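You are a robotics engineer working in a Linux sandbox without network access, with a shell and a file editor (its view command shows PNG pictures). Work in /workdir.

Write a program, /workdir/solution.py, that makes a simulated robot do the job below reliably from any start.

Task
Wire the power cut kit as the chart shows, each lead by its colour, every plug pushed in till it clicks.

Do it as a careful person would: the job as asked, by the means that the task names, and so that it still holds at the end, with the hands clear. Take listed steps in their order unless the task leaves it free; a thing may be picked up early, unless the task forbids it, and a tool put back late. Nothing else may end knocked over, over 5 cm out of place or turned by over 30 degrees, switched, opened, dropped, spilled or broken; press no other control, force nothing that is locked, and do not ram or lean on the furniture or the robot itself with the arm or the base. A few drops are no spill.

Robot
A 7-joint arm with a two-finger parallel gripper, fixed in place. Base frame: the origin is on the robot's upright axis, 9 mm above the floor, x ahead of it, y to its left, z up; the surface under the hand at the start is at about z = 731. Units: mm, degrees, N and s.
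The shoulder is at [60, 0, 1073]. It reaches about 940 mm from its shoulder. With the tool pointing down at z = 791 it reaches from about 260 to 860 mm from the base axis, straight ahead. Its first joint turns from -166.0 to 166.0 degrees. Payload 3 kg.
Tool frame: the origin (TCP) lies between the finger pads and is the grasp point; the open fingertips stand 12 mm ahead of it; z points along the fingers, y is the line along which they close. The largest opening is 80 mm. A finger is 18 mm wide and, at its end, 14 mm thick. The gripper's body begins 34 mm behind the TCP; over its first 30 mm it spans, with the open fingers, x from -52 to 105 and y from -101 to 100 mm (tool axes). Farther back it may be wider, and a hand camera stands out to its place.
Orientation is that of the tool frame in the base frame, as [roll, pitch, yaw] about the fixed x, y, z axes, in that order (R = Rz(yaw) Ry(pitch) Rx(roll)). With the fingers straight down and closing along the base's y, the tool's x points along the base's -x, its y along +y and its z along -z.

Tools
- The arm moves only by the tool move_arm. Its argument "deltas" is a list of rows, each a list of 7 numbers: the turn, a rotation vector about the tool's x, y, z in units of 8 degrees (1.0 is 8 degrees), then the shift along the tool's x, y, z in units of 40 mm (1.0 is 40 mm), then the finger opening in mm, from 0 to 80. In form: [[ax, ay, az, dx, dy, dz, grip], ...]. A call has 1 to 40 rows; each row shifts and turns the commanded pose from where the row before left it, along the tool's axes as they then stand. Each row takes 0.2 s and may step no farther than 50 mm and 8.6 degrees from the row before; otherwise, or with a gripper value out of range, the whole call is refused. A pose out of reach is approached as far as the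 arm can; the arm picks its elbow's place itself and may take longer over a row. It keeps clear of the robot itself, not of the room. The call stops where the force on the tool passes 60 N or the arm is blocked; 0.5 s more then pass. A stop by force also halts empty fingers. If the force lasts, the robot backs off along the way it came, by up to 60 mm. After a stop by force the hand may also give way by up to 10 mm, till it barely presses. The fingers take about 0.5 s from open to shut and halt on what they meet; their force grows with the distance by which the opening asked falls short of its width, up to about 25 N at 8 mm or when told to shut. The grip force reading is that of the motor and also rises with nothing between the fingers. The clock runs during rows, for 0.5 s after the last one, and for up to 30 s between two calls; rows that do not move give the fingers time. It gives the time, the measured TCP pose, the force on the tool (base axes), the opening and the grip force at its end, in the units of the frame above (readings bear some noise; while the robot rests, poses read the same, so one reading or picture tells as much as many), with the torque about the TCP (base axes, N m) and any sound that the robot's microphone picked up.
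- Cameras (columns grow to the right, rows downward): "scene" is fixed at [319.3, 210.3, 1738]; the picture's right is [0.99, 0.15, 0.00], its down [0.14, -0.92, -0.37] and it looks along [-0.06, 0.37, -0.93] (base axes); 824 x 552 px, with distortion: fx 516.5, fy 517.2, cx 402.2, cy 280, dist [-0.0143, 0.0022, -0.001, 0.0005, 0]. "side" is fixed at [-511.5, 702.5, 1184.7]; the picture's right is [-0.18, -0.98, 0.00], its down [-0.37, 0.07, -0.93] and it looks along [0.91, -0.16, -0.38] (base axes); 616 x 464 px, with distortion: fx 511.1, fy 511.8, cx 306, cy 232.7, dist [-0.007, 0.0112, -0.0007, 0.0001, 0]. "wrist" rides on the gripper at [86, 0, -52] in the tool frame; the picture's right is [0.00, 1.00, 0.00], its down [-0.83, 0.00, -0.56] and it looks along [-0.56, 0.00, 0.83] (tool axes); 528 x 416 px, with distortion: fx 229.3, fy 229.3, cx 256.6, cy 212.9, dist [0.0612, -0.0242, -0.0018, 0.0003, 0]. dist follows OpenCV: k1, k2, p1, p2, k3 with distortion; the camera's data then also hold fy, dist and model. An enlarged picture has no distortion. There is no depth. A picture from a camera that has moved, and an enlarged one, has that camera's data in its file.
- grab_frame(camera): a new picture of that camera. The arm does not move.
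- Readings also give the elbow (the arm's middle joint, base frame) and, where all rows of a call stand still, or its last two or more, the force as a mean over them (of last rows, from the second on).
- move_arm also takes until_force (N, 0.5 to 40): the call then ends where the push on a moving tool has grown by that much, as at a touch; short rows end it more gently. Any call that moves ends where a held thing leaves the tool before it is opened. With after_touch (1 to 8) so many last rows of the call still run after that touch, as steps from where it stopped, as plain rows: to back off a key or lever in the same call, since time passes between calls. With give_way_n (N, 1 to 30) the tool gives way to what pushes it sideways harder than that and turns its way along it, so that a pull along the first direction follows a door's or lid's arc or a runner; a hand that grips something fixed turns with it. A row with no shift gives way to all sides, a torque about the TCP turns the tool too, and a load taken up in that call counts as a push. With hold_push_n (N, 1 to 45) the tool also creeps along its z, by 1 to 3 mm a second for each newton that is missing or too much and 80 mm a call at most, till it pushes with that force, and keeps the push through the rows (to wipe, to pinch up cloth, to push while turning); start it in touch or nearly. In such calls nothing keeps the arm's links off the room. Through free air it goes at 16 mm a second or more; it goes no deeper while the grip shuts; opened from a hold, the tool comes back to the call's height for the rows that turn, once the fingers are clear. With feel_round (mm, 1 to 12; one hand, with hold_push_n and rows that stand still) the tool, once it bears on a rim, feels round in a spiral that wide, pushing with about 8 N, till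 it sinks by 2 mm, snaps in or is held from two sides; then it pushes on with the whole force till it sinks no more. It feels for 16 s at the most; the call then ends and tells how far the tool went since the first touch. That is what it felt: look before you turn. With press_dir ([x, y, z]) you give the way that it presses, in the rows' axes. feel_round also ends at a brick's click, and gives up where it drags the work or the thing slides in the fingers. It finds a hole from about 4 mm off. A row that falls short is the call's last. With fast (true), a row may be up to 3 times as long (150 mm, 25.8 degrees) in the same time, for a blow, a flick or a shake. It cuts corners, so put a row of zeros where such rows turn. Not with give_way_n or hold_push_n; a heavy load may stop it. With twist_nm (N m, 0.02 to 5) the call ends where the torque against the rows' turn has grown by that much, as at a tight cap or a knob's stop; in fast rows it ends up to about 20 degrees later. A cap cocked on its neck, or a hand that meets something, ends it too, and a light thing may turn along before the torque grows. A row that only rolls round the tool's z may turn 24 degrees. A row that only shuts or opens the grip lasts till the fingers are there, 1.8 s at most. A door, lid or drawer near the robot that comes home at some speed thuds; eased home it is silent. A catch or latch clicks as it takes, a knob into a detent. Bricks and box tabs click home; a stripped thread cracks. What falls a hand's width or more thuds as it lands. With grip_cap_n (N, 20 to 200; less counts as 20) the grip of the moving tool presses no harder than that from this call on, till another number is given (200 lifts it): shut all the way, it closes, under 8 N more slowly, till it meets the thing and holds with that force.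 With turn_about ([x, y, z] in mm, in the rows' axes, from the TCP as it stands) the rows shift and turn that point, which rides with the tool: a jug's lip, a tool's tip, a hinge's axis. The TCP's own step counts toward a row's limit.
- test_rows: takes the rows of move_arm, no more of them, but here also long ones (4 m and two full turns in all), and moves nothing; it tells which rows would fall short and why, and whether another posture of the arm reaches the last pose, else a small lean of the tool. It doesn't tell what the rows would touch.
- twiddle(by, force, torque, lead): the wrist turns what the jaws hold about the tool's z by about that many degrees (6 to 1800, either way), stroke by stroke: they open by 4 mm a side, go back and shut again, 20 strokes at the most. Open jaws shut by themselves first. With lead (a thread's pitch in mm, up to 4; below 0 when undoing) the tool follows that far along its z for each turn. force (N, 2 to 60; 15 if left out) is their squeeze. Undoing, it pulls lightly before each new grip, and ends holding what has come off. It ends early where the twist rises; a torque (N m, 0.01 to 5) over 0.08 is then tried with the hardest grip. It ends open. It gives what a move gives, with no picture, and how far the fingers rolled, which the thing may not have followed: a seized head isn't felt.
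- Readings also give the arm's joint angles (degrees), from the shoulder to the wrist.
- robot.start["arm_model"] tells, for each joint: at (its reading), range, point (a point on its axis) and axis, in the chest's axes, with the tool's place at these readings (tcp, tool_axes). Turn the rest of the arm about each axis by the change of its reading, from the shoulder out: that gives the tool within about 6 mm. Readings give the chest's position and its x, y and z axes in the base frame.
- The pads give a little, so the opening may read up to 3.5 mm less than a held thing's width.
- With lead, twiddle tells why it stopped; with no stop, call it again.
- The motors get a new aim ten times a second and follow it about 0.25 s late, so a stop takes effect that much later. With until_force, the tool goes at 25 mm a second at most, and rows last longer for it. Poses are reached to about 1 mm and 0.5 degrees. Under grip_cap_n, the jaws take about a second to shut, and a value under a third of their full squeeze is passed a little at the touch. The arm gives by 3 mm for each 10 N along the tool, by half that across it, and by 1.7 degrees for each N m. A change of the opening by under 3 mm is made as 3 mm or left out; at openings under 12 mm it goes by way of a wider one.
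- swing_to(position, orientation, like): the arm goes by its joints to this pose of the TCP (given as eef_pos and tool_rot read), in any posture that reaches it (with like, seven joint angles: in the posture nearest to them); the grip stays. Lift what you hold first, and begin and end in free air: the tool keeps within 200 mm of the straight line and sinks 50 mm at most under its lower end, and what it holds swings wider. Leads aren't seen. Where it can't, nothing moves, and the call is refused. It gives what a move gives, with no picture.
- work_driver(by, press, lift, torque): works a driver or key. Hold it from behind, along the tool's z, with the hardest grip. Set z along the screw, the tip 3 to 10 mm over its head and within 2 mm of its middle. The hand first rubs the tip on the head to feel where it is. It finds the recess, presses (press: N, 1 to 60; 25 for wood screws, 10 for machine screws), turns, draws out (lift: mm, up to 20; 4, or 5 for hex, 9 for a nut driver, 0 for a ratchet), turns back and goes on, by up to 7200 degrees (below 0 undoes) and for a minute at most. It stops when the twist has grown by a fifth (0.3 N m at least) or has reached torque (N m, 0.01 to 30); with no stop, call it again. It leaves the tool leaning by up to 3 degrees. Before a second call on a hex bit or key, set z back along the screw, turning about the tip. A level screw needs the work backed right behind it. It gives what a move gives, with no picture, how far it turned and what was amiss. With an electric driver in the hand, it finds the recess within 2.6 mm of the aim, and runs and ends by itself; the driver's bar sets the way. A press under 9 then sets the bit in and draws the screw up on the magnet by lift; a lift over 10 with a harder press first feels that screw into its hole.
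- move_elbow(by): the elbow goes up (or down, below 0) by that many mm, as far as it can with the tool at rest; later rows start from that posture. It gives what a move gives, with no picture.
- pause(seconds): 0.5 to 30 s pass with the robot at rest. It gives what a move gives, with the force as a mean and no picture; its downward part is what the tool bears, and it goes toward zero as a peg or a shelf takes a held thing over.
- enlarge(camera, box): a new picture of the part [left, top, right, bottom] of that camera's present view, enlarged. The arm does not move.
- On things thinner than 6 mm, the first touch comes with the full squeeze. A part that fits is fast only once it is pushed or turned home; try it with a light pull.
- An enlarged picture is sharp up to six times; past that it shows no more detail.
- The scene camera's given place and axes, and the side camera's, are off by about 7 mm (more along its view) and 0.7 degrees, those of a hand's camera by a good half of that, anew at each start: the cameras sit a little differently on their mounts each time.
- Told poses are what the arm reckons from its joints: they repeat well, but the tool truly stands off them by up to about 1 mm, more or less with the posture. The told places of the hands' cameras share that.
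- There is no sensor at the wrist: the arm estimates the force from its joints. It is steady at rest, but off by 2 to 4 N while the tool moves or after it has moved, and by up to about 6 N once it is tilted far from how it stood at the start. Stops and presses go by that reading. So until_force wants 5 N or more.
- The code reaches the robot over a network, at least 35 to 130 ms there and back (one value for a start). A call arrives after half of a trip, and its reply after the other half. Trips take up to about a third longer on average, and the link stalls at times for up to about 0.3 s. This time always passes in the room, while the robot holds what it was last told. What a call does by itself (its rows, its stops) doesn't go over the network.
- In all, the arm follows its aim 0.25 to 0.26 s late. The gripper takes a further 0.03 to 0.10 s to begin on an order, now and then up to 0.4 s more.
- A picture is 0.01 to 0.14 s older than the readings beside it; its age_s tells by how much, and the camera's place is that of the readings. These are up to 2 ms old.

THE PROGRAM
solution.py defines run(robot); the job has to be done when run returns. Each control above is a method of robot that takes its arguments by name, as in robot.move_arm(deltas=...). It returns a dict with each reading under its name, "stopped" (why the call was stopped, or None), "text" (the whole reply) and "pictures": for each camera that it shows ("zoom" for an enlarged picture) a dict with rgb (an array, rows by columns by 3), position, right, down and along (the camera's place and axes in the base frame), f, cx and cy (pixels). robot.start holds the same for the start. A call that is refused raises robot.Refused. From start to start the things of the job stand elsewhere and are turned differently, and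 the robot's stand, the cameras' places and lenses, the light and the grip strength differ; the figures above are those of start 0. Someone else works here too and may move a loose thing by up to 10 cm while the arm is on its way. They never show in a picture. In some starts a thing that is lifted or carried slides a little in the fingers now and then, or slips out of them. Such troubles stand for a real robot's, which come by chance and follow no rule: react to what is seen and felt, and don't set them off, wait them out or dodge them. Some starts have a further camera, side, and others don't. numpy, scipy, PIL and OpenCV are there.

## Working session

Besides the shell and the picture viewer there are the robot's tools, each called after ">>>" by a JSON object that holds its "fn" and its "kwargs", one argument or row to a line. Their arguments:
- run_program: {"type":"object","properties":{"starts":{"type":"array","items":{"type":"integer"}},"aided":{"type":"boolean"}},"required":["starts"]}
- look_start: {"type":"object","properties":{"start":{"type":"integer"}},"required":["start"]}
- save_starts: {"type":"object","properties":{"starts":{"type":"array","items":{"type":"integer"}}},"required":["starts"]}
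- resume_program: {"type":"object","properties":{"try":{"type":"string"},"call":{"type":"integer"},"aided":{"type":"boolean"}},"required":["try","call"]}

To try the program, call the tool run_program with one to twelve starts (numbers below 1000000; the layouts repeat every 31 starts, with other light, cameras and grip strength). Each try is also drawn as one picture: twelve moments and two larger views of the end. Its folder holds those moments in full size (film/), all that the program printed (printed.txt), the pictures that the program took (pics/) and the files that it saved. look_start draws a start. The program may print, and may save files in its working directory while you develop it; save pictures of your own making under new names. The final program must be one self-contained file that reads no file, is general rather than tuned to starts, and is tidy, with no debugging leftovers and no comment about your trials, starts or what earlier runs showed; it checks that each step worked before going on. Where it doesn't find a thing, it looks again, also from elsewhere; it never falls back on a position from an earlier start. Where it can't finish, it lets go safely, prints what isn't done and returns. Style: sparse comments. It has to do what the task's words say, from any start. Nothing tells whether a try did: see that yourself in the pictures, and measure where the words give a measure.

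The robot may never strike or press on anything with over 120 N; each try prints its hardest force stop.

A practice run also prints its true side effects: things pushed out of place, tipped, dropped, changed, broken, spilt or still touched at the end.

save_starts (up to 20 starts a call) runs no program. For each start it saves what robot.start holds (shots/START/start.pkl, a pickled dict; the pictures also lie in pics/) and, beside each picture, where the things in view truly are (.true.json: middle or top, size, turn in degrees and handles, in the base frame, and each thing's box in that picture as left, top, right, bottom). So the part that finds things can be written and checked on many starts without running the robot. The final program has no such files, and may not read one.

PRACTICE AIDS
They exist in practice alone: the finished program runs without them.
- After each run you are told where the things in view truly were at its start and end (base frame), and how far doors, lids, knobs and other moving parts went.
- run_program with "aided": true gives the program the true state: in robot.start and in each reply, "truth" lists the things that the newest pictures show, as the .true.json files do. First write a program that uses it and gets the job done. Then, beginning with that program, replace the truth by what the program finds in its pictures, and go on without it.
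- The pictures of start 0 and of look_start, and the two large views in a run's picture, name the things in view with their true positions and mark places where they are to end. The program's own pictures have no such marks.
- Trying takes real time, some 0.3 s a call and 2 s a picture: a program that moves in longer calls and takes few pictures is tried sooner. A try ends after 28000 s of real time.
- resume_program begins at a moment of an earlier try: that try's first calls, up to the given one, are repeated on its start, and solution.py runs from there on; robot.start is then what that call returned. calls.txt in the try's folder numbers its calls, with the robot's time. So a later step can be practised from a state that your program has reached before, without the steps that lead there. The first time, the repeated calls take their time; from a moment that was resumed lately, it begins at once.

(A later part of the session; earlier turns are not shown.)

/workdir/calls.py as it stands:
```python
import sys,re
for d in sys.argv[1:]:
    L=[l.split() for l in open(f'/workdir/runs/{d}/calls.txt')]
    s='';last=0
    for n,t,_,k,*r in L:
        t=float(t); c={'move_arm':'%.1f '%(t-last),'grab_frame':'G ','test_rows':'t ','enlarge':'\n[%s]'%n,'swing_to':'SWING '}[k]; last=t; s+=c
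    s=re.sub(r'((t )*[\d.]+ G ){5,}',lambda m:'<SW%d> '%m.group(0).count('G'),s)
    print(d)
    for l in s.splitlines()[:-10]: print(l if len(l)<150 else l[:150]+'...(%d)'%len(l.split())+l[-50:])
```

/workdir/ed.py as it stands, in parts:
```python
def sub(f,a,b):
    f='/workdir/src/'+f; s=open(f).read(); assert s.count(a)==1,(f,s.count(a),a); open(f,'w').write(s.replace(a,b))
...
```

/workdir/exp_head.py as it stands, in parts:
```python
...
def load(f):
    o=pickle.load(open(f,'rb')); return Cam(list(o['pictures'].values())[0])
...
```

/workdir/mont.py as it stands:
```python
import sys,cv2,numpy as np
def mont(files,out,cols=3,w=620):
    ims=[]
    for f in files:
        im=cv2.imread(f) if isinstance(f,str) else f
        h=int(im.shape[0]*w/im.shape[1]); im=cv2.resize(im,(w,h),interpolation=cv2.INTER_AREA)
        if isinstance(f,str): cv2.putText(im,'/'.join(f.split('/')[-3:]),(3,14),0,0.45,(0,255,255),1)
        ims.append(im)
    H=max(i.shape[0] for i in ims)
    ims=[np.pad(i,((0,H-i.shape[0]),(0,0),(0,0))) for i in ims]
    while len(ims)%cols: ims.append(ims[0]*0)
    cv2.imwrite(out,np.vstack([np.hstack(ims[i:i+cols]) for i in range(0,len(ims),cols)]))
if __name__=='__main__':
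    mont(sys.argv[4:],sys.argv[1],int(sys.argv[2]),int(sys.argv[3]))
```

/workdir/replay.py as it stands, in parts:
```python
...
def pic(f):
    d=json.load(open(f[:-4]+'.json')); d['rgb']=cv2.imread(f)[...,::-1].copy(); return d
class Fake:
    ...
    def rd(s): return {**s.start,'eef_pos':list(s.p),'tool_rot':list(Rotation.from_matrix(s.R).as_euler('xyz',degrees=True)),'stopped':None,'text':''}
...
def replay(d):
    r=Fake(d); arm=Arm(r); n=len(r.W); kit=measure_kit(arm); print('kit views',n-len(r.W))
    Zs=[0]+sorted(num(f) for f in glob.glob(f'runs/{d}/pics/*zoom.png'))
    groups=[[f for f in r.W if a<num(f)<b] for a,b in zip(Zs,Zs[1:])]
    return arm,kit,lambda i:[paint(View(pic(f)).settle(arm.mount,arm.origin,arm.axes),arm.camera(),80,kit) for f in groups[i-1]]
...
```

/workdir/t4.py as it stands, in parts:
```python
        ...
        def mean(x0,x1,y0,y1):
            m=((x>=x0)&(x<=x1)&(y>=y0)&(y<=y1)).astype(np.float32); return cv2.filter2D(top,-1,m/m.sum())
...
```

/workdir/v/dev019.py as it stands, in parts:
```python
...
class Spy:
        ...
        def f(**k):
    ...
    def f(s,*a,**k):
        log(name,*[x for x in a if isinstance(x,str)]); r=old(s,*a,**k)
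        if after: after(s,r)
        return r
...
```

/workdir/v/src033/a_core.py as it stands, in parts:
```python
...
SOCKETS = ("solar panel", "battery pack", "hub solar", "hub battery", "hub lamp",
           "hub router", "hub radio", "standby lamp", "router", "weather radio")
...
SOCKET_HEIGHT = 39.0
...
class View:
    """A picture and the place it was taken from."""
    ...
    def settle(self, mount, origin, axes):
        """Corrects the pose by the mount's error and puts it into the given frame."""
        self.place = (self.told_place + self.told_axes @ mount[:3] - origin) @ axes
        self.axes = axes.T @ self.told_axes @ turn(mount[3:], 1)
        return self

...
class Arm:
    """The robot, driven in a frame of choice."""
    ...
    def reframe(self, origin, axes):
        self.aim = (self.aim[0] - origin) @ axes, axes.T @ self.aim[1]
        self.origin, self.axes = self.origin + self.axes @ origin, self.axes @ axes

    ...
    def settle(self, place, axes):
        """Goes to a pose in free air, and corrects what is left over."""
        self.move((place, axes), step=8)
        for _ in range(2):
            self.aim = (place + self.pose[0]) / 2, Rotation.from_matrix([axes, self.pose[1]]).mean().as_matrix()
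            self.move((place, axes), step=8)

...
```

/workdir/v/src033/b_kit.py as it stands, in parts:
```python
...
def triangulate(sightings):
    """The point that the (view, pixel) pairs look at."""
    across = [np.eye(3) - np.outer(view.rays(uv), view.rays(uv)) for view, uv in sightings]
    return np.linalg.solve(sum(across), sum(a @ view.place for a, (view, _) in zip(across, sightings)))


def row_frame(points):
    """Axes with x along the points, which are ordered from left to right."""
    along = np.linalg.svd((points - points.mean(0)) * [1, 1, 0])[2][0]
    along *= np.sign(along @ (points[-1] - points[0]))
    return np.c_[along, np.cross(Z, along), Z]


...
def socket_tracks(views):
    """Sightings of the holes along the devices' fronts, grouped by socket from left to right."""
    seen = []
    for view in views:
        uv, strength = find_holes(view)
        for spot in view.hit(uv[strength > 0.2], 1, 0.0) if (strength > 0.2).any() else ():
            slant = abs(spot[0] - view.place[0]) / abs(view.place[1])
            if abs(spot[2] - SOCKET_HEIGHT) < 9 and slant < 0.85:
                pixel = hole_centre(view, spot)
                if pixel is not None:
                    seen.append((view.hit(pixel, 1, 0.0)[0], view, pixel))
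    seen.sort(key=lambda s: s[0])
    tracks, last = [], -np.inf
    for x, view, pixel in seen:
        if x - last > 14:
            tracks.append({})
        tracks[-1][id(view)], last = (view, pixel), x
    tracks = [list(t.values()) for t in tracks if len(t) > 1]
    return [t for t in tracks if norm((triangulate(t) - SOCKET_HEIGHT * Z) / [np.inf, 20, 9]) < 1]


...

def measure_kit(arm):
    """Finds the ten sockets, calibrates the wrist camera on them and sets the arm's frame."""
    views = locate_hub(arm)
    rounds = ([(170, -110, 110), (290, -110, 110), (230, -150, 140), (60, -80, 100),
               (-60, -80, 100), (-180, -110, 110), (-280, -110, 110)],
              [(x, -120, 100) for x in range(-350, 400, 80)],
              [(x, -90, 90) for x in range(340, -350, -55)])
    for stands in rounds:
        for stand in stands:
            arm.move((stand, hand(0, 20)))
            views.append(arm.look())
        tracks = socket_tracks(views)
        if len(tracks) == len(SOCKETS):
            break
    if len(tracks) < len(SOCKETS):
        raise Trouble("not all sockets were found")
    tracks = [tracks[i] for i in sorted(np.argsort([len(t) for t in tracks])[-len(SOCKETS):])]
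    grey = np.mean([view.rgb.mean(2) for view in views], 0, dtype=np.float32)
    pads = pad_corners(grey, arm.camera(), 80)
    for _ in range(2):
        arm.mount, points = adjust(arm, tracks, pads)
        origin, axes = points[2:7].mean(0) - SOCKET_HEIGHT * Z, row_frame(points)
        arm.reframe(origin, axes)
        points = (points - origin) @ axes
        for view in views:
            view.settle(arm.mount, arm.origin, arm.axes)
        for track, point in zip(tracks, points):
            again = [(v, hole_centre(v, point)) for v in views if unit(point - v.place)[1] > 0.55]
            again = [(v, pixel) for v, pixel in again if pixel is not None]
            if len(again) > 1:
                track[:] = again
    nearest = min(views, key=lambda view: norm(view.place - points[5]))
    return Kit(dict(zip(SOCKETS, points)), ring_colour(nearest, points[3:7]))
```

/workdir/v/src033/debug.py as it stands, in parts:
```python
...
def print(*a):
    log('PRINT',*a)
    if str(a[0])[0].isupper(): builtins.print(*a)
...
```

>>> {"fn": "run_program", "kwargs": {
  "starts": [365,366,367,368,369,370,371,372,373,374,375,376]
}}

```text
start 365: the program ran to its end; ended at 654 s after 442 calls; force stops 0; side effects: none; picture: runs/035_start365/film.png
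truly, at the start (base frame, mm): yellow lead middle [280.0, 450.0, 737.0]; yellow plug middle [351.0, 516.0, 737.0], turned -95.0 degrees; yellow plug middle [380.0, 421.0, 740.0], turned -66.0 degrees; red lead middle [102.0, 570.0, 734.0]; red plug middle [137.0, 701.0, 737.0], turned -33.0 degrees; red plug middle [211.0, 542.0, 737.0], turned -62.0 degrees; white lead middle [431.0, 281.0, 735.0]; white plug middle [513.0, 358.0, 737.0], turned -88.0 degrees; white plug middle [528.0, 238.0, 737.0], turned -73.0 degrees; blue lead middle [375.0, 387.0, 736.0]; blue plug middle [394.0, 497.0, 737.0], turned -44.0 degrees; blue plug middle [484.0, 411.0, 737.0], turned -43.0 degrees; green lead middle [451.0, 218.0, 734.0]; green plug middle [534.0, 292.0, 737.0], turned -82.0 degrees; green plug middle [550.0, 169.0, 737.0], turned -82.0 degrees
truly, at the end (base frame, mm): yellow lead middle [296.0, 567.0, 755.0]; yellow plug middle [274.0, 697.0, 769.0], turned -44.0 degrees; yellow plug middle [420.0, 548.0, 770.0], turned -45.0 degrees; red lead middle [336.0, 507.0, 752.0]; red plug middle [350.0, 618.0, 769.0], turned -44.0 degrees; red plug middle [448.0, 520.0, 769.0], turned -45.0 degrees; white lead middle [483.0, 369.0, 755.0]; white plug middle [476.0, 492.0, 769.0], turned -44.0 degrees; white plug middle [588.0, 383.0, 769.0], turned -45.0 degrees; blue lead middle [509.0, 342.0, 757.0]; blue plug middle [504.0, 465.0, 769.0], turned -45.0 degrees; blue plug middle [637.0, 334.0, 769.0], turned -46.0 degrees; green lead middle [566.0, 301.0, 758.0]; green plug middle [532.0, 437.0, 769.0], turned -44.0 degrees; green plug middle [701.0, 268.0, 769.0], turned -47.0 degrees
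All ten plugs have clicked home.

start 366: the program ran to its end; ended at 766 s after 518 calls; force stops 0; side effects: none; picture: runs/035_start366/film.png
truly, at the start (base frame, mm): yellow lead middle [312.0, 316.0, 737.0]; yellow plug middle [261.0, 434.0, 743.0], turned -18.0 degrees; yellow plug middle [441.0, 349.0, 743.0], turned -40.0 degrees; red lead middle [193.0, 580.0, 740.0]; red plug middle [152.0, 718.0, 743.0], turned 1.0 degrees; red plug middle [300.0, 597.0, 743.0], turned -16.0 degrees; white lead middle [504.0, 202.0, 740.0]; white plug middle [529.0, 313.0, 743.0], turned -47.0 degrees; white plug middle [604.0, 224.0, 743.0], turned -35.0 degrees; blue lead middle [340.0, 445.0, 740.0]; blue plug middle [367.0, 569.0, 743.0], turned -34.0 degrees; blue plug middle [436.0, 455.0, 743.0], turned -43.0 degrees; green lead middle [595.0, 84.0, 740.0]; green plug middle [647.0, 139.0, 743.0], turned -89.0 degrees; green plug middle [709.0, 101.0, 744.0], turned -57.0 degrees
truly, at the end (base frame, mm): yellow lead middle [309.0, 534.0, 762.0]; yellow plug middle [288.0, 665.0, 774.0], turned -44.0 degrees; yellow plug middle [439.0, 519.0, 775.0], turned -44.0 degrees; red lead middle [351.0, 480.0, 755.0]; red plug middle [367.0, 588.0, 775.0], turned -44.0 degrees; red plug middle [467.0, 492.0, 774.0], turned -43.0 degrees; white lead middle [506.0, 339.0, 759.0]; white plug middle [496.0, 465.0, 775.0], turned -42.0 degrees; white plug middle [610.0, 357.0, 775.0], turned -44.0 degrees; blue lead middle [529.0, 320.0, 759.0]; blue plug middle [524.0, 438.0, 775.0], turned -43.0 degrees; blue plug middle [659.0, 310.0, 775.0], turned -44.0 degrees; green lead middle [584.0, 273.0, 766.0]; green plug middle [552.0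, 410.0, 774.0], turned -41.0 degrees; green plug middle [719.0, 243.0, 779.0], turned -44.0 degrees
All ten plugs have clicked home.

start 367: the program ran to its end; ended at 870 s after 588 calls; force stops 0; side effects: none; picture: runs/035_start367/film.png
truly, at the start (base frame, mm): yellow lead middle [361.0, 369.0, 742.0]; yellow plug middle [319.0, 475.0, 745.0], turned -13.0 degrees; yellow plug middle [453.0, 440.0, 744.0], turned -16.0 degrees; red lead middle [141.0, 586.0, 741.0]; red plug middle [140.0, 692.0, 744.0], turned -39.0 degrees; red plug middle [260.0, 619.0, 744.0], turned -52.0 degrees; white lead middle [495.0, 240.0, 742.0]; white plug middle [483.0, 346.0, 744.0], turned -24.0 degrees; white plug middle [575.0, 309.0, 744.0], turned -26.0 degrees; blue lead middle [298.0, 478.0, 741.0]; blue plug middle [370.0, 587.0, 744.0], turned -65.0 degrees; blue plug middle [392.0, 439.0, 744.0], turned -73.0 degrees; green lead middle [576.0, 236.0, 741.0]; green plug middle [549.0, 345.0, 744.0], turned -20.0 degrees; green plug middle [666.0, 302.0, 744.0], turned -20.0 degrees
truly, at the end (base frame, mm): yellow lead middle [286.0, 567.0, 757.0]; yellow plug middle [257.0, 698.0, 776.0], turned -40.0 degrees; yellow plug middle [410.0, 561.0, 776.0], turned -42.0 degrees; red lead middle [319.0, 534.0, 761.0]; red plug middle [337.0, 625.0, 777.0], turned -42.0 degrees; red plug middle [440.0, 534.0, 777.0], turned -42.0 degrees; white lead middle [473.0, 389.0, 758.0]; white plug middle [470.0, 507.0, 776.0], turned -41.0 degrees; white plug middle [588.0, 404.0, 777.0], turned -42.0 degrees; blue lead middle [518.0, 354.0, 761.0]; blue plug middle [500.0, 481.0, 776.0], turned -41.0 degrees; blue plug middle [640.0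, 358.0, 777.0], turned -42.0 degrees; green lead middle [568.0, 319.0, 765.0]; green plug middle [531.0, 454.0, 777.0], turned -41.0 degrees; green plug middle [703.0, 296.0, 779.0], turned -43.0 degrees
the yellow plug has moved
the fingers met something
All ten plugs have clicked home.

start 368: the program ran to its end; ended at 815 s after 582 calls; force stops 0; side effects: none; picture: runs/035_start368/film.png
truly, at the start (base frame, mm): yellow lead middle [174.0, 482.0, 758.0]; yellow plug middle [182.0, 591.0, 755.0], turned -49.0 degrees; yellow plug middle [266.0, 513.0, 755.0], turned -9.0 degrees; red lead middle [77.0, 563.0, 754.0]; red plug middle [61.0, 673.0, 755.0], turned -44.0 degrees; red plug middle [214.0, 580.0, 755.0], turned -61.0 degrees; white lead middle [348.0, 357.0, 754.0]; white plug middle [391.0, 456.0, 755.0], turned -56.0 degrees; white plug middle [457.0, 365.0, 755.0], turned -52.0 degrees; blue lead middle [331.0, 424.0, 752.0]; blue plug middle [380.0, 520.0, 755.0], turned -52.0 degrees; blue plug middle [423.0, 451.0, 755.0], turned -41.0 degrees; green lead middle [519.0, 223.0, 753.0]; green plug middle [504.0, 337.0, 755.0], turned -14.0 degrees; green plug middle [632.0, 262.0, 756.0], turned -43.0 degrees
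truly, at the end (base frame, mm): yellow lead middle [227.0, 587.0, 777.0]; yellow plug middle [193.0, 712.0, 787.0], turned -37.0 degrees; yellow plug middle [357.0, 582.0, 787.0], turned -38.0 degrees; red lead middle [281.0, 530.0, 768.0]; red plug middle [278.0, 644.0, 787.0], turned -38.0 degrees; red plug middle [388.0, 559.0, 787.0], turned -38.0 degrees; white lead middle [428.0, 419.0, 769.0]; white plug middle [420.0, 535.0, 787.0], turned -37.0 degrees; white plug middle [545.0, 440.0, 787.0], turned -37.0 degrees; blue lead middle [473.0, 388.0, 774.0]; blue plug middle [450.0, 511.0, 787.0], turned -37.0 degrees; blue plug middle [599.0, 398.0, 787.0], turned -38.0 degrees; green lead middle [527.0, 357.0, 776.0]; green plug middle [482.0, 487.0, 787.0], turned -37.0 degrees; green plug middle [665.0, 339.0, 791.0], turned -40.0 degrees
All ten plugs have clicked home.

start 369: the program ran to its end; ended at 804 s after 531 calls; force stops 0; side effects: none; picture: runs/035_start369/film.png
truly, at the start (base frame, mm): yellow lead middle [280.0, 538.0, 745.0]; yellow plug middle [244.0, 644.0, 747.0], turned -15.0 degrees; yellow plug middle [364.0, 612.0, 747.0], turned -15.0 degrees; red lead middle [23.0, 744.0, 744.0]; red plug middle [120.0, 750.0, 747.0], turned -116.0 degrees; red plug middle [108.0, 703.0, 747.0], turned -85.0 degrees; white lead middle [329.0, 441.0, 746.0]; white plug middle [294.0, 557.0, 748.0], turned -35.0 degrees; white plug middle [444.0, 480.0, 747.0], turned -20.0 degrees; blue lead middle [299.0, 540.0, 744.0]; blue plug middle [322.0, 652.0, 747.0], turned -46.0 degrees; blue plug middle [407.0, 562.0, 747.0], turned -43.0 degrees; green lead middle [566.0, 377.0, 744.0]; green plug middle [583.0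, 464.0, 747.0], turned -57.0 degrees; green plug middle [688.0, 409.0, 747.0], turned -51.0 degrees
truly, at the end (base frame, mm): yellow lead middle [183.0, 704.0, 766.0]; yellow plug middle [143.0, 829.0, 780.0], turned -33.0 degrees; yellow plug middle [311.0, 718.0, 781.0], turned -34.0 degrees; red lead middle [239.0, 657.0, 761.0]; red plug middle [232.0, 770.0, 781.0], turned -33.0 degrees; red plug middle [346.0, 695.0, 781.0], turned -33.0 degrees; white lead middle [397.0, 555.0, 761.0]; white plug middle [380.0, 672.0, 781.0], turned -34.0 degrees; white plug middle [511.0, 585.0, 781.0], turned -33.0 degrees; blue lead middle [444.0, 527.0, 767.0]; blue plug middle [415.0, 649.0, 781.0], turned -33.0 degrees; blue plug middle [568.0, 548.0, 781.0], turned -34.0 degrees; green lead middle [502.0, 499.0, 769.0]; green plug middle [450.0, 626.0, 781.0], turned -33.0 degrees; green plug middle [641.0, 496.0, 782.0], turned -36.0 degrees
All ten plugs have clicked home.

start 370: the program ran to its end; ended at 867 s after 587 calls; force stops 0; side effects: none; picture: runs/035_start370/film.png
truly, at the start (base frame, mm): yellow lead middle [273.0, 386.0, 736.0]; yellow plug middle [271.0, 485.0, 738.0], turned -42.0 degrees; yellow plug middle [370.0, 445.0, 738.0], turned -25.0 degrees; red lead middle [59.0, 576.0, 735.0]; red plug middle [84.0, 695.0, 738.0], turned -40.0 degrees; red plug middle [178.0, 571.0, 738.0], turned -73.0 degrees; white lead middle [505.0, 255.0, 736.0]; white plug middle [466.0, 335.0, 738.0], turned -24.0 degrees; white plug middle [596.0, 347.0, 738.0], turned -14.0 degrees; blue lead middle [357.0, 382.0, 735.0]; blue plug middle [365.0, 472.0, 738.0], turned -51.0 degrees; blue plug middle [450.0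, 444.0, 738.0], turned -19.0 degrees; green lead middle [542.0, 263.0, 735.0]; green plug middle [495.0, 361.0, 738.0], turned -14.0 degrees; green plug middle [653.0, 333.0, 738.0], turned -35.0 degrees
truly, at the end (base frame, mm): yellow lead middle [239.0, 576.0, 757.0]; yellow plug middle [206.0, 701.0, 772.0], turned -36.0 degrees; yellow plug middle [368.0, 580.0, 772.0], turned -37.0 degrees; red lead middle [295.0, 522.0, 754.0]; red plug middle [292.0, 637.0, 772.0], turned -37.0 degrees; red plug middle [401.0, 555.0, 772.0], turned -37.0 degrees; white lead middle [443.0, 416.0, 752.0]; white plug middle [435.0, 530.0, 772.0], turned -37.0 degrees; white plug middle [561.0, 437.0, 772.0], turned -37.0 degrees; blue lead middle [491.0, 382.0, 756.0]; blue plug middle [468.0, 505.0, 772.0], turned -37.0 degrees; blue plug middle [615.0, 396.0, 772.0], turned -37.0 degrees; green lead middle [552.0, 352.0, 758.0]; green plug middle [502.0, 480.0, 772.0], turned -36.0 degrees; green plug middle [690.0, 341.0, 770.0], turned -38.0 degrees
All ten plugs have clicked home.

start 371: the program ran to its end; ended at 45 s after 66 calls; force stops 0; side effects: none; picture: runs/035_start371/film.png
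truly, at the start (base frame, mm): yellow lead middle [149.0, 641.0, 735.0]; yellow plug middle [214.0, 716.0, 738.0], turned -103.0 degrees; yellow plug middle [258.0, 582.0, 738.0], turned -102.0 degrees; red lead middle [96.0, 609.0, 735.0]; red plug middle [105.0, 727.0, 738.0], turned -31.0 degrees; red plug middle [213.0, 624.0, 739.0], turned -55.0 degrees; white lead middle [437.0, 427.0, 737.0]; white plug middle [468.0, 541.0, 738.0], turned -52.0 degrees; white plug middle [557.0, 414.0, 738.0], turned -65.0 degrees; blue lead middle [414.0, 415.0, 736.0]; blue plug middle [454.0, 483.0, 739.0], turned -84.0 degrees; blue plug middle [530.0, 437.0, 738.0], turned -49.0 degrees; green lead middle [583.0, 209.0, 735.0]; green plug middle [568.0, 354.0, 738.0], turned -13.0 degrees; green plug middle [674.0, 211.0, 739.0], turned -3.0 degrees
truly, at the end (base frame, mm): yellow lead middle [149.0, 641.0, 735.0]; yellow plug middle [214.0, 716.0, 738.0], turned -103.0 degrees; yellow plug middle [258.0, 582.0, 738.0], turned -102.0 degrees; red lead middle [96.0, 609.0, 735.0]; red plug middle [105.0, 727.0, 738.0], turned -31.0 degrees; red plug middle [213.0, 624.0, 739.0], turned -55.0 degrees; white lead middle [437.0, 427.0, 737.0]; white plug middle [468.0, 541.0, 738.0], turned -52.0 degrees; white plug middle [557.0, 414.0, 738.0], turned -65.0 degrees; blue lead middle [414.0, 415.0, 736.0]; blue plug middle [454.0, 483.0, 739.0], turned -84.0 degrees; blue plug middle [530.0, 437.0, 738.0], turned -49.0 degrees; green lead middle [583.0, 209.0, 735.0]; green plug middle [568.0, 354.0, 738.0], turned -13.0 degrees; green plug middle [674.0, 211.0, 739.0], turned -3.0 degrees
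not all sockets were found
Not plugged in: solar panel, battery pack, hub solar, hub battery, hub lamp, hub router, hub radio, standby lamp, router, weather radio

start 372: the program ran to its end; ended at 936 s after 640 calls; force stops 0; side effects: none; picture: runs/035_start372/film.png
truly, at the start (base frame, mm): yellow lead middle [210.0, 512.0, 733.0]; yellow plug middle [171.0, 588.0, 737.0], turned -20.0 degrees; yellow plug middle [275.0, 617.0, 737.0], turned -17.0 degrees; red lead middle [8.0, 709.0, 733.0]; red plug middle [27.0, 778.0, 737.0], turned -69.0 degrees; red plug middle [124.0, 761.0, 737.0], turned -46.0 degrees; white lead middle [377.0, 451.0, 736.0]; white plug middle [379.0, 553.0, 737.0], turned -31.0 degrees; white plug middle [467.0, 514.0, 737.0], turned -32.0 degrees; blue lead middle [362.0, 454.0, 735.0]; blue plug middle [294.0, 548.0, 737.0], turned 0.0 degrees; blue plug middle [451.0, 543.0, 737.0], turned -19.0 degrees; green lead middle [465.0, 334.0, 733.0]; green plug middle [497.0, 438.0, 737.0], turned -59.0 degrees; green plug middle [590.0, 321.0, 736.0], turned -68.0 degrees
truly, at the end (base frame, mm): yellow lead middle [192.0, 641.0, 753.0]; yellow plug middle [151.0, 765.0, 770.0], turned -32.0 degrees; yellow plug middle [320.0, 655.0, 770.0], turned -33.0 degrees; red lead middle [249.0, 594.0, 752.0]; red plug middle [241.0, 706.0, 771.0], turned -33.0 degrees; red plug middle [355.0, 632.0, 770.0], turned -33.0 degrees; white lead middle [427.0, 485.0, 763.0]; white plug middle [391.0, 610.0, 770.0], turned -33.0 degrees; white plug middle [523.0, 523.0, 770.0], turned -30.0 degrees; blue lead middle [463.0, 462.0, 759.0]; blue plug middle [426.0, 587.0, 770.0], turned -33.0 degrees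; blue plug middle [579.0, 487.0, 771.0], turned -33.0 degrees; green lead middle [516.0, 446.0, 764.0]; green plug middle [460.0, 564.0, 770.0], turned -33.0 degrees; green plug middle [658.0, 438.0, 768.0], turned -34.0 degrees
the lead caught on something
All ten plugs have clicked home.

start 373: the program ran to its end; ended at 782 s after 576 calls; force stops 0; side effects: none; picture: runs/035_start373/film.png
truly, at the start (base frame, mm): yellow lead middle [256.0, 536.0, 744.0]; yellow plug middle [248.0, 668.0, 747.0], turned -8.0 degrees; yellow plug middle [315.0, 574.0, 747.0], turned 5.0 degrees; red lead middle [26.0, 669.0, 744.0]; red plug middle [68.0, 774.0, 747.0], turned -53.0 degrees; red plug middle [108.0, 695.0, 747.0], turned -23.0 degrees; white lead middle [410.0, 423.0, 746.0]; white plug middle [451.0, 514.0, 747.0], turned -67.0 degrees; white plug middle [518.0, 436.0, 747.0], turned -41.0 degrees; blue lead middle [406.0, 469.0, 744.0]; blue plug middle [368.0, 574.0, 747.0], turned -14.0 degrees; blue plug middle [489.0, 543.0, 747.0], turned -14.0 degrees; green lead middle [727.0, 294.0, 744.0]; green plug middle [711.0, 387.0, 747.0], turned -38.0 degrees; green plug middle [839.0, 355.0, 748.0], turned -39.0 degrees
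truly, at the end (base frame, mm): yellow lead middle [264.0, 674.0, 765.0]; yellow plug middle [227.0, 800.0, 779.0], turned -37.0 degrees; yellow plug middle [395.0, 673.0, 779.0], turned -37.0 degrees; red lead middle [317.0, 620.0, 763.0]; red plug middle [315.0, 733.0, 779.0], turned -36.0 degrees; red plug middle [426.0, 650.0, 779.0], turned -37.0 degrees; white lead middle [478.0, 511.0, 763.0]; white plug middle [458.0, 627.0, 779.0], turned -36.0 degrees; white plug middle [585.0, 535.0, 779.0], turned -36.0 degrees; blue lead middle [513.0, 484.0, 765.0]; blue plug middle [490.0, 604.0, 779.0], turned -36.0 degrees; blue plug middle [641.0, 494.0, 779.0], turned -36.0 degrees; green lead middle [570.0, 449.0, 771.0]; green plug middle [521.0, 581.0, 779.0], turned -36.0 degrees; green plug middle [708.0, 436.0, 784.0], turned -37.0 degrees
All ten plugs have clicked home.

start 374: the program ran to its end; ended at 3043 s after 2202 calls; force stops 1, the hardest at 110 N; side effects: none; picture: runs/035_start374/film.png
truly, at the start (base frame, mm): yellow lead middle [273.0, 600.0, 746.0]; yellow plug middle [253.0, 700.0, 749.0], turned -32.0 degrees; yellow plug middle [358.0, 668.0, 749.0], turned -5.0 degrees; red lead middle [31.0, 600.0, 735.0]; red plug middle [52.0, 728.0, 749.0], turned -20.0 degrees; red plug middle [130.0, 601.0, 751.0], turned -46.0 degrees; white lead middle [584.0, 410.0, 746.0]; white plug middle [637.0, 522.0, 749.0], turned -48.0 degrees; white plug middle [676.0, 411.0, 749.0], turned -44.0 degrees; blue lead middle [478.0, 412.0, 746.0]; blue plug middle [464.0, 521.0, 749.0], turned -11.0 degrees; blue plug middle [513.0, 481.0, 749.0], turned 20.0 degrees; green lead middle [739.0, 243.0, 746.0];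 green plug middle [672.0, 306.0, 749.0], turned 20.0 degrees; green plug middle [737.0, 350.0, 749.0], turned 24.0 degrees
truly, at the end (base frame, mm): yellow lead middle [265.0, 655.0, 765.0]; yellow plug middle [229.0, 780.0, 781.0], turned -36.0 degrees; yellow plug middle [397.0, 655.0, 781.0], turned -36.0 degrees; red lead middle [319.0, 603.0, 762.0]; red plug middle [317.0, 714.0, 781.0], turned -36.0 degrees; red plug middle [429.0, 632.0, 780.0], turned -36.0 degrees; white lead middle [463.0, 469.0, 769.0]; white plug middle [460.0, 514.0, 751.0], turned -76.0 degrees; white plug middle [587.0, 516.0, 782.0], turned -36.0 degrees; blue lead middle [508.0, 482.0, 769.0]; blue plug middle [493.0, 586.0, 780.0], turned -36.0 degrees; blue plug middle [643.0, 478.0, 781.0], turned -39.0 degrees; green lead middle [571.0, 436.0, 774.0]; green plug middle [525.0, 562.0, 781.0], turned -32.0 degrees; green plug middle [716.0, 423.0, 781.0], turned -45.0 degrees
the fingers met something
the lead caught on something
the lead caught on something
the fingers met something
the lead caught on something
the lead caught on something
the lead caught on something
the white plug sits badly in the fingers
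the white plug sits badly in the fingers
the white plug sits badly in the fingers
the white plug sits badly in the fingers
the white plug sits badly in the fingers
the white plug sits badly in the fingers
the white plug sits badly in the fingers
the white plug sits badly in the fingers
the white plug sits badly in the fingers
the white plug sits badly in the fingers
the white plug sits badly in the fingers
Not plugged in: hub lamp

start 375: the program ran to its end; ended at 880 s after 605 calls; force stops 0; side effects: none; picture: runs/035_start375/film.png
truly, at the start (base frame, mm): yellow lead middle [434.0, 498.0, 735.0]; yellow plug middle [519.0, 570.0, 738.0], turned -83.0 degrees; yellow plug middle [533.0, 447.0, 738.0], turned -83.0 degrees; red lead middle [248.0, 720.0, 735.0]; red plug middle [326.0, 792.0, 738.0], turned -78.0 degrees; red plug middle [352.0, 693.0, 738.0], turned -77.0 degrees; white lead middle [609.0, 277.0, 735.0]; white plug middle [643.0, 382.0, 738.0], turned -46.0 degrees; white plug middle [705.0, 308.0, 738.0], turned -44.0 degrees; blue lead middle [495.0, 405.0, 736.0]; blue plug middle [486.0, 508.0, 738.0], turned -36.0 degrees; blue plug middle [617.0, 444.0, 738.0], turned -46.0 degrees; green lead middle [625.0, 271.0, 736.0]; green plug middle [727.0, 329.0, 738.0], turned -114.0 degrees; green plug middle [699.0, 201.0, 739.0], turned -74.0 degrees
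truly, at the end (base frame, mm): yellow lead middle [456.0, 609.0, 756.0]; yellow plug middle [466.0, 740.0, 770.0], turned -56.0 degrees; yellow plug middle [579.0, 567.0, 770.0], turned -57.0 degrees; red lead middle [489.0, 541.0, 754.0]; red plug middle [525.0, 649.0, 770.0], turned -56.0 degrees; red plug middle [601.0, 534.0, 770.0], turned -57.0 degrees; white lead middle [595.0, 385.0, 754.0]; white plug middle [624.0, 500.0, 770.0], turned -56.0 degrees; white plug middle [711.0, 370.0, 770.0], turned -56.0 degrees; blue lead middle [627.0, 345.0, 754.0]; blue plug middle [646.0, 467.0, 770.0], turned -56.0 degrees; blue plug middle [749.0, 313.0, 770.0], turned -57.0 degrees; green lead middle [670.0, 292.0, 756.0]; green plug middle [668.0, 433.0, 770.0], turned -56.0 degrees; green plug middle [791.0, 235.0, 775.0], turned -57.0 degrees
All ten plugs have clicked home.

start 376: the program ran to its end; ended at 795 s after 538 calls; force stops 0; side effects: none; picture: runs/035_start376/film.png
truly, at the start (base frame, mm): yellow lead middle [323.0, 466.0, 753.0]; yellow plug middle [311.0, 599.0, 754.0], turned -39.0 degrees; yellow plug middle [458.0, 449.0, 754.0], turned -65.0 degrees; red lead middle [249.0, 565.0, 751.0]; red plug middle [240.0, 676.0, 754.0], turned -29.0 degrees; red plug middle [348.0, 616.0, 754.0], turned -29.0 degrees; white lead middle [462.0, 345.0, 751.0]; white plug middle [534.0, 430.0, 754.0], turned -74.0 degrees; white plug middle [568.0, 311.0, 754.0], turned -74.0 degrees; blue lead middle [514.0, 393.0, 752.0]; blue plug middle [520.0, 520.0, 754.0], turned -30.0 degrees; blue plug middle [643.0, 378.0, 754.0], turned -69.0 degrees; green lead middle [745.0, 27.0, 751.0]; green plug middle [707.0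, 133.0, 754.0], turned 0.0 degrees; green plug middle [799.0, 105.0, 754.0], turned 2.0 degrees
truly, at the end (base frame, mm): yellow lead middle [430.0, 545.0, 768.0]; yellow plug middle [422.0, 677.0, 787.0], turned -50.0 degrees; yellow plug middle [555.0, 518.0, 787.0], turned -50.0 degrees; red lead middle [468.0, 483.0, 769.0]; red plug middle [492.0, 593.0, 787.0], turned -50.0 degrees; red plug middle [581.0, 488.0, 787.0], turned -50.0 degrees; white lead middle [591.0, 341.0, 769.0]; white plug middle [607.0, 457.0, 787.0], turned -50.0 degrees; white plug middle [709.0, 338.0, 787.0], turned -50.0 degrees; blue lead middle [628.0, 305.0, 768.0]; blue plug middle [632.0, 427.0, 787.0], turned -49.0 degrees; blue plug middle [753.0, 286.0, 787.0], turned -50.0 degrees; green lead middle [680.0, 259.0, 776.0]; green plug middle [658.0, 396.0, 787.0], turned -49.0 degrees; green plug middle [812.0, 215.0, 787.0], turned -50.0 degrees
All ten plugs have clicked home.
```

>>> {"fn": "save_starts", "kwargs": {
  "starts": [371,374]
}}

```text
shots/371: start.pkl, pics/000_scene.true.json, pics/000_wrist.true.json, pics/000_side.true.json
shots/374: start.pkl, pics/000_scene.true.json, pics/000_wrist.true.json, pics/000_side.true.json
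```

```bash
cd /workdir; python3 - <<'EOF'
from replay import *
W=sorted(glob.glob('runs/035_start371/pics/*wrist.png'),key=num)
print(len(W)); mont(W[1:10],'v/a.jpg',3,560)
EOF
cat > t19.py <<'EOF'
import off
from replay import *
old=off.socket_tracks
def st(views):
    t=old(views); print(len(views),[(len(x),triangulate(x).round().tolist()) for x in t]); st.v=views; return t
off.socket_tracks=st
try: replay(sys.argv[1])
except Trouble as e: print(e)
EOF
python3 t19.py 035_start371
```

```text
34
9 [(2, [-289.0, 7.0, 41.0]), (3, [-179.0, 3.0, 42.0]), (3, [-81.0, 1.0, 41.0]), (3, [-41.0, 0.0, 42.0]), (4, [-1.0, 0.0, 41.0]), (4, [39.0, -0.0, 40.0]), (4, [79.0, -1.0, 41.0]), (4, [157.0, -2.0, 41.0]), (3, [226.0, -5.0, 41.0])]
19 [(5, [-288.0, 8.0, 41.0]), (7, [-179.0, 3.0, 41.0]), (6, [-80.0, 2.0, 41.0]), (8, [-40.0, 1.0, 41.0]), (8, [-1.0, 0.0, 41.0]), (9, [39.0, -1.0, 41.0]), (8, [79.0, -1.0, 41.0]), (8, [157.0, -2.0, 41.0]), (8, [226.0, -5.0, 41.0])]
32 [(8, [-289.0, 8.0, 41.0]), (11, [-179.0, 3.0, 41.0]), (12, [-80.0, 1.0, 41.0]), (13, [-41.0, 1.0, 41.0]), (14, [-1.0, -0.0, 41.0]), (15, [39.0, -1.0, 41.0]), (14, [79.0, -1.0, 41.0]), (14, [156.0, -2.0, 41.0]), (13, [225.0, -5.0, 41.0])]
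not all sockets were found
```

View /workdir/v/a.jpg

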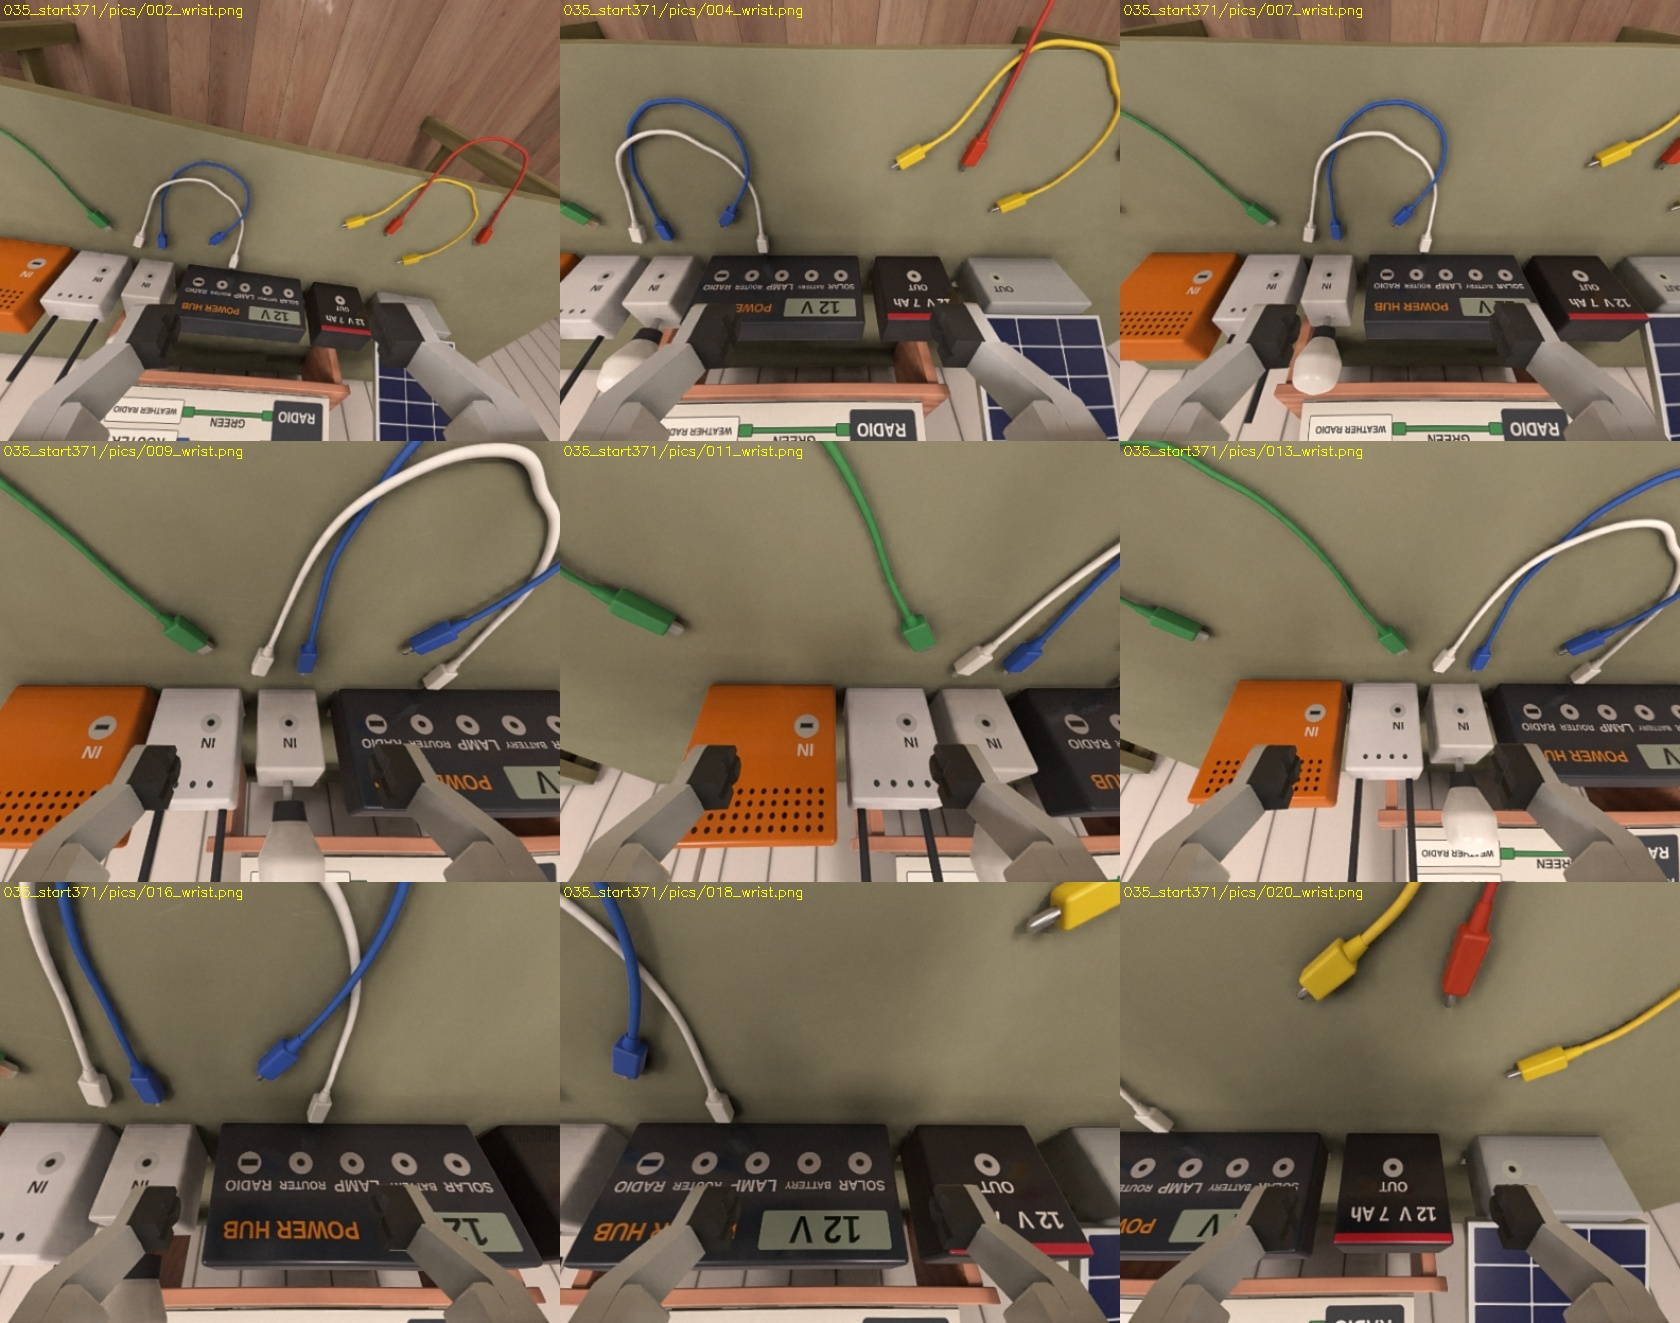

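```bash
cd /workdir && cat > v/p42.py <<'EOF'
from ed import sub,span
sub('b_kit.py','''def measure_kit(arm):''','''def align(arm, views, points, middle):
    """Lays the arm's frame along these sockets and gives their places in it."""
    origin, axes = middle - SOCKET_HEIGHT * Z, row_frame(points)
    arm.reframe(origin, axes)
    for view in views:
        view.settle(arm.mount, arm.origin, arm.axes)
    return (points - origin) @ axes


def measure_kit(arm):''')
sub('b_kit.py','''        tracks = socket_tracks(views)
        if len(tracks) == len(SOCKETS):''','''        points = np.array([triangulate(track) for track in socket_tracks(views)])
        if len(points) > 3:
            align(arm, views, points, points[abs(points[:, 0]).argmin()])
        tracks = socket_tracks(views)
        if len(tracks) == len(SOCKETS):''')
sub('b_kit.py','''        origin, axes = points[2:7].mean(0) - SOCKET_HEIGHT * Z, row_frame(points)
        arm.reframe(origin, axes)
        points = (points - origin) @ axes
        for view in views:
            view.settle(arm.mount, arm.origin, arm.axes)
''','''        points = align(arm, views, points, points[2:7].mean(0))
''')
sub('b_kit.py','abs(spot[2] - SOCKET_HEIGHT) < 9 and','abs(spot[2] - SOCKET_HEIGHT) < 10 and')
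sub('b_kit.py','/ [np.inf, 20, 9]) < 1]','/ [np.inf, 25, 14]) < 1]')
EOF
PYTHONPATH=. python3 v/p42.py; cat > t20.py <<'EOF'
import off,os
from replay import *
import replay as rp
base=pickle.load(open('shots/371/start.pkl','rb')); F0=Fake('035_start371')
class F2(Fake):
    def __init__(s,d):
        s.W=sorted(glob.glob(f'runs/{d}/pics/*wrist.png')+glob.glob(f'runs/{d}/pics/*zoom.png'),key=num)
        w=pic(s.W.pop(0)); s.mR,s.mp=F0.mR,F0.mp; v=View(w); s.R=v.told_axes@s.mR.T; s.p=v.told_place-s.R@s.mp
        s.start=base; s.start={**s.rd(),'pictures':{'wrist':w,'scene':pic(f'runs/{d}/pics/000_scene.png')}}
    def enlarge(s,**k): return {'pictures':{'zoom':pic(s.W.pop(0))}}
class Done(Exception): pass
old=off.socket_tracks; got=[]
def st(views):
    t=old(views); got.append(t)
    if len(got)==2: raise Done
    return t
off.socket_tracks=st
if __name__=='__main__':
  R=[]
  for d in sorted(sum([glob.glob(f'runs/{a}_*') for a in sys.argv[1:]],[])):
    d=d[5:]; got.clear()
    if not os.path.exists(f'runs/{d}/pics/000_scene.png'): continue
    r=F2(d); n=len(r.W)
    try: measure_kit(Arm(r))
    except Done: pass
    P=np.array([triangulate(t) for t in got[1]]); L=[len(t) for t in got[1]]
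    R.append((abs(P[:,1]).max(),P[:,2].min(),P[:,2].max(),min(L)))
    if n-len(r.W)!=10 or len(P)!=10 or len(got[0])!=10: print(d,n-len(r.W),len(got[0]),len(P),L,P[:,0].round() if len(P)!=10 else '',flush=True)
  R=np.array(R); print(len(R),R.min(0),R.max(0))
EOF
timeout 570 python3 t20.py 019 020 023 025 026 027 033 035
```

```text
019_start10 10 9 10 [2, 3, 5, 5, 6, 6, 6, 5, 4, 3] 
033_start363 13 10 10 [3, 4, 5, 5, 6, 6, 6, 6, 4, 3] 
83 [ 0.49 36.3  38.95  2.  ] [ 7.62 39.37 45.52  3.  ]
```

```bash
cd /workdir; python3 calls.py 035_start374 | cut -c1-110 | sed 's/<SW9>//' | awk '{print NR-2":"$0}' | sed -n '10,64p'; cat > seq.py <<'EOF'
import cv2,glob,sys
from mont import mont
d=sys.argv[1]; num=lambda f:int(f.split('/')[-1].split('_')[0])
z=sorted(glob.glob(f'runs/{d}/pics/*zoom.png'),key=num); W=sorted(glob.glob(f'runs/{d}/pics/*wrist.png'),key=num)
ims=[]; x0,x1=int(sys.argv[2]),int(sys.argv[3])
for i in map(int,sys.argv[4:]):
    im=cv2.imread([w for w in W if num(w)<num(z[i-1])][-5])[120:305,x0:x1]; cv2.putText(im,str(i),(5,20),0,0.6,(0,255,255),2); ims.append(im)
mont(ims,'v/a.jpg',5,390)
EOF
python3 seq.py 035_start374 0 330 $(seq 1 25) 30 35 40 50 60
```

```text
8:[412]3.3 1.4 2.2 1.0 7.9  t 4.1 
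9:[440]4.0 1.3 1.0 2.6 5.9 1.4 0.8 0.7 0.8 2.7 3.9 0.8 1.2 1.4 0.9 6.8  t 4.7 
10:[479]4.1 1.5 1.0 2.7 2.5 1.5 0.7 0.8 0.8 2.5 3.3 0.9 0.8 0.7 0.8 2.3 3.6 1.0 0.7 0.8 0.7 2.7 3.6 1.0 0.7 0.8 0
11:[535]3.3 1.5 1.0 2.6 0.8 0.7 2.1 0.9 1.4 1.1 7.3  t 4.1 
12:[569]3.1 1.6 0.9 2.2 0.8 0.7 1.7 0.7 1.4 1.0 6.9  t 3.4 
13:[603]3.0 2.2 1.0 6.9  t 3.4 
14:[630]2.4 1.4 0.9 1.8 0.7 0.8 0.9 1.0 1.4 1.0 6.9  t 4.1 
15:[664]3.1 1.8 0.9 1.7 0.7 0.8 1.0 1.0 1.4 1.0 7.0  t 4.1 
16:[698]3.0 1.6 0.9 2.4 0.8 0.8 1.7 0.8 1.4 1.0 6.9  t 3.4 
17:[732]3.2 1.3 1.0 3.0 6.0 2.8 1.0 1.4 1.0 7.9  t 3.7 
18:[765]3.1 1.5 1.0 1.7 3.7 2.7 0.9 1.5 0.9 8.0  t 3.5 
19:[798]3.8 1.6 0.9 0.8 2.6 0.8 1.0 1.4 1.0 7.9  t 2.8 
20:[831]3.3 1.5 0.8 2.3 2.3 0.8 1.7 2.3 0.9 1.5 0.9 8.0  t 2.9 
21:[866]4.0 1.6 1.0 2.3 2.1 2.3 1.0 1.4 0.9 8.0  t 2.9 
22:[899]3.2 1.4 1.0 2.2 2.1 2.3 0.9 1.5 0.9 7.9  t 3.5 
23:[932]4.0 1.4 1.1 2.3 2.2 2.3 1.3 1.4 1.0 8.0  t 2.7 
24:[965]3.2 1.6 0.9 2.3 1.7 2.2 5.5 1.5 1.3 7.9  t 3.5 
25:[998]3.2 1.6 0.9 2.4 1.3 1.7 1.2 2.3 0.9 1.5 0.9 8.0  t 2.8 
26:[1033]3.3 1.3 1.0 2.2 2.1 2.2 1.0 1.4 1.0 7.8  t 2.8 
27:[1066]3.3 1.5 1.0 2.7 1.8 2.4 1.2 1.4 1.0 8.0  t 3.3 
28:[1099]4.0 1.6 0.9 2.4 0.7 1.0 1.2 2.3 1.3 1.4 1.0 8.0  t 5.5 
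29:[1134]2.8 1.4 0.9 2.6 3.1 2.9 1.0 1.4 1.0 7.9  t 3.0 
30:[1167]4.1 1.4 1.0 2.3 0.7 1.0 4.0 2.3 1.0 1.4 0.9 8.0  t 2.6 
31:[1202]3.2 1.5 1.0 2.3 1.3 2.2 5.6 1.4 1.0 7.8  t 3.5 
32:[1235]4.0 1.3 1.0 2.5 1.6 2.5 0.9 1.5 1.1 8.0  t 5.7 
33:[1268]2.7 1.3 0.8 2.4 2.3 2.9 1.0 1.4 1.0 7.5  t 5.5 
34:[1301]3.2 1.5 0.9 3.0 2.1 2.9 1.0 1.4 0.9 8.0  t 3.5 
35:[1334]3.9 1.6 0.9 2.6 1.7 2.5 0.9 1.5 0.7 7.9  t 2.6 
36:[1367]3.2 1.5 1.0 2.2 1.5 2.3 0.9 1.4 1.0 8.0  t 2.8 
37:[1400]3.3 1.5 1.0 2.3 1.8 2.3 1.0 1.4 0.8 8.0  t 5.7 
38:[1433]3.2 1.4 0.9 3.0 2.9 3.0 0.9 1.5 0.9 8.0  t 5.7 
39:[1466]2.4 1.4 0.7 2.0 1.7 2.9 1.0 1.4 1.0 7.9  t 3.5 
40:[1499]4.0 1.6 0.9 2.6 2.8 2.5 0.8 1.4 0.8 8.0  t 2.7 
41:[1532]3.2 1.5 1.0 2.2 1.4 2.2 1.3 1.4 1.0 7.8  t 5.7 1.6 5.0 SWING 5.1 
42:[1569]2.3 1.6 0.9 2.2 2.0 2.9 1.0 1.4 0.9 8.0  t 6.0 
43:[1602]2.8 1.6 1.1 2.6 2.8 3.0 0.9 1.5 0.9 8.0  t 3.5 
44:[1635]4.0 1.4 0.9 2.4 0.7 1.0 1.9 2.3 0.9 1.6 1.0 8.0  t 3.6 
45:[1670]3.3 1.5 1.2 2.8 2.1 2.8 0.9 1.4 1.0 8.0  t 2.7 
46:[1703]3.2 1.3 1.0 2.3 2.1 2.2 1.0 1.4 1.0 7.8  t 3.5 
47:[1736]4.0 1.5 1.0 2.3 0.8 0.9 2.0 2.3 1.0 1.4 1.0 8.0  t 3.3 
48:[1771]3.3 1.6 0.9 2.4 0.7 1.0 2.1 2.3 1.3 1.4 1.1 8.0  t 5.8 
49:[1806]3.3 1.5 1.0 2.3 2.0 2.9 0.8 1.4 1.0 7.9  t 3.5 
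50:[1839]4.0 1.3 1.0 2.5 1.4 2.5 0.9 1.4 0.8 8.1  t 5.4 
```

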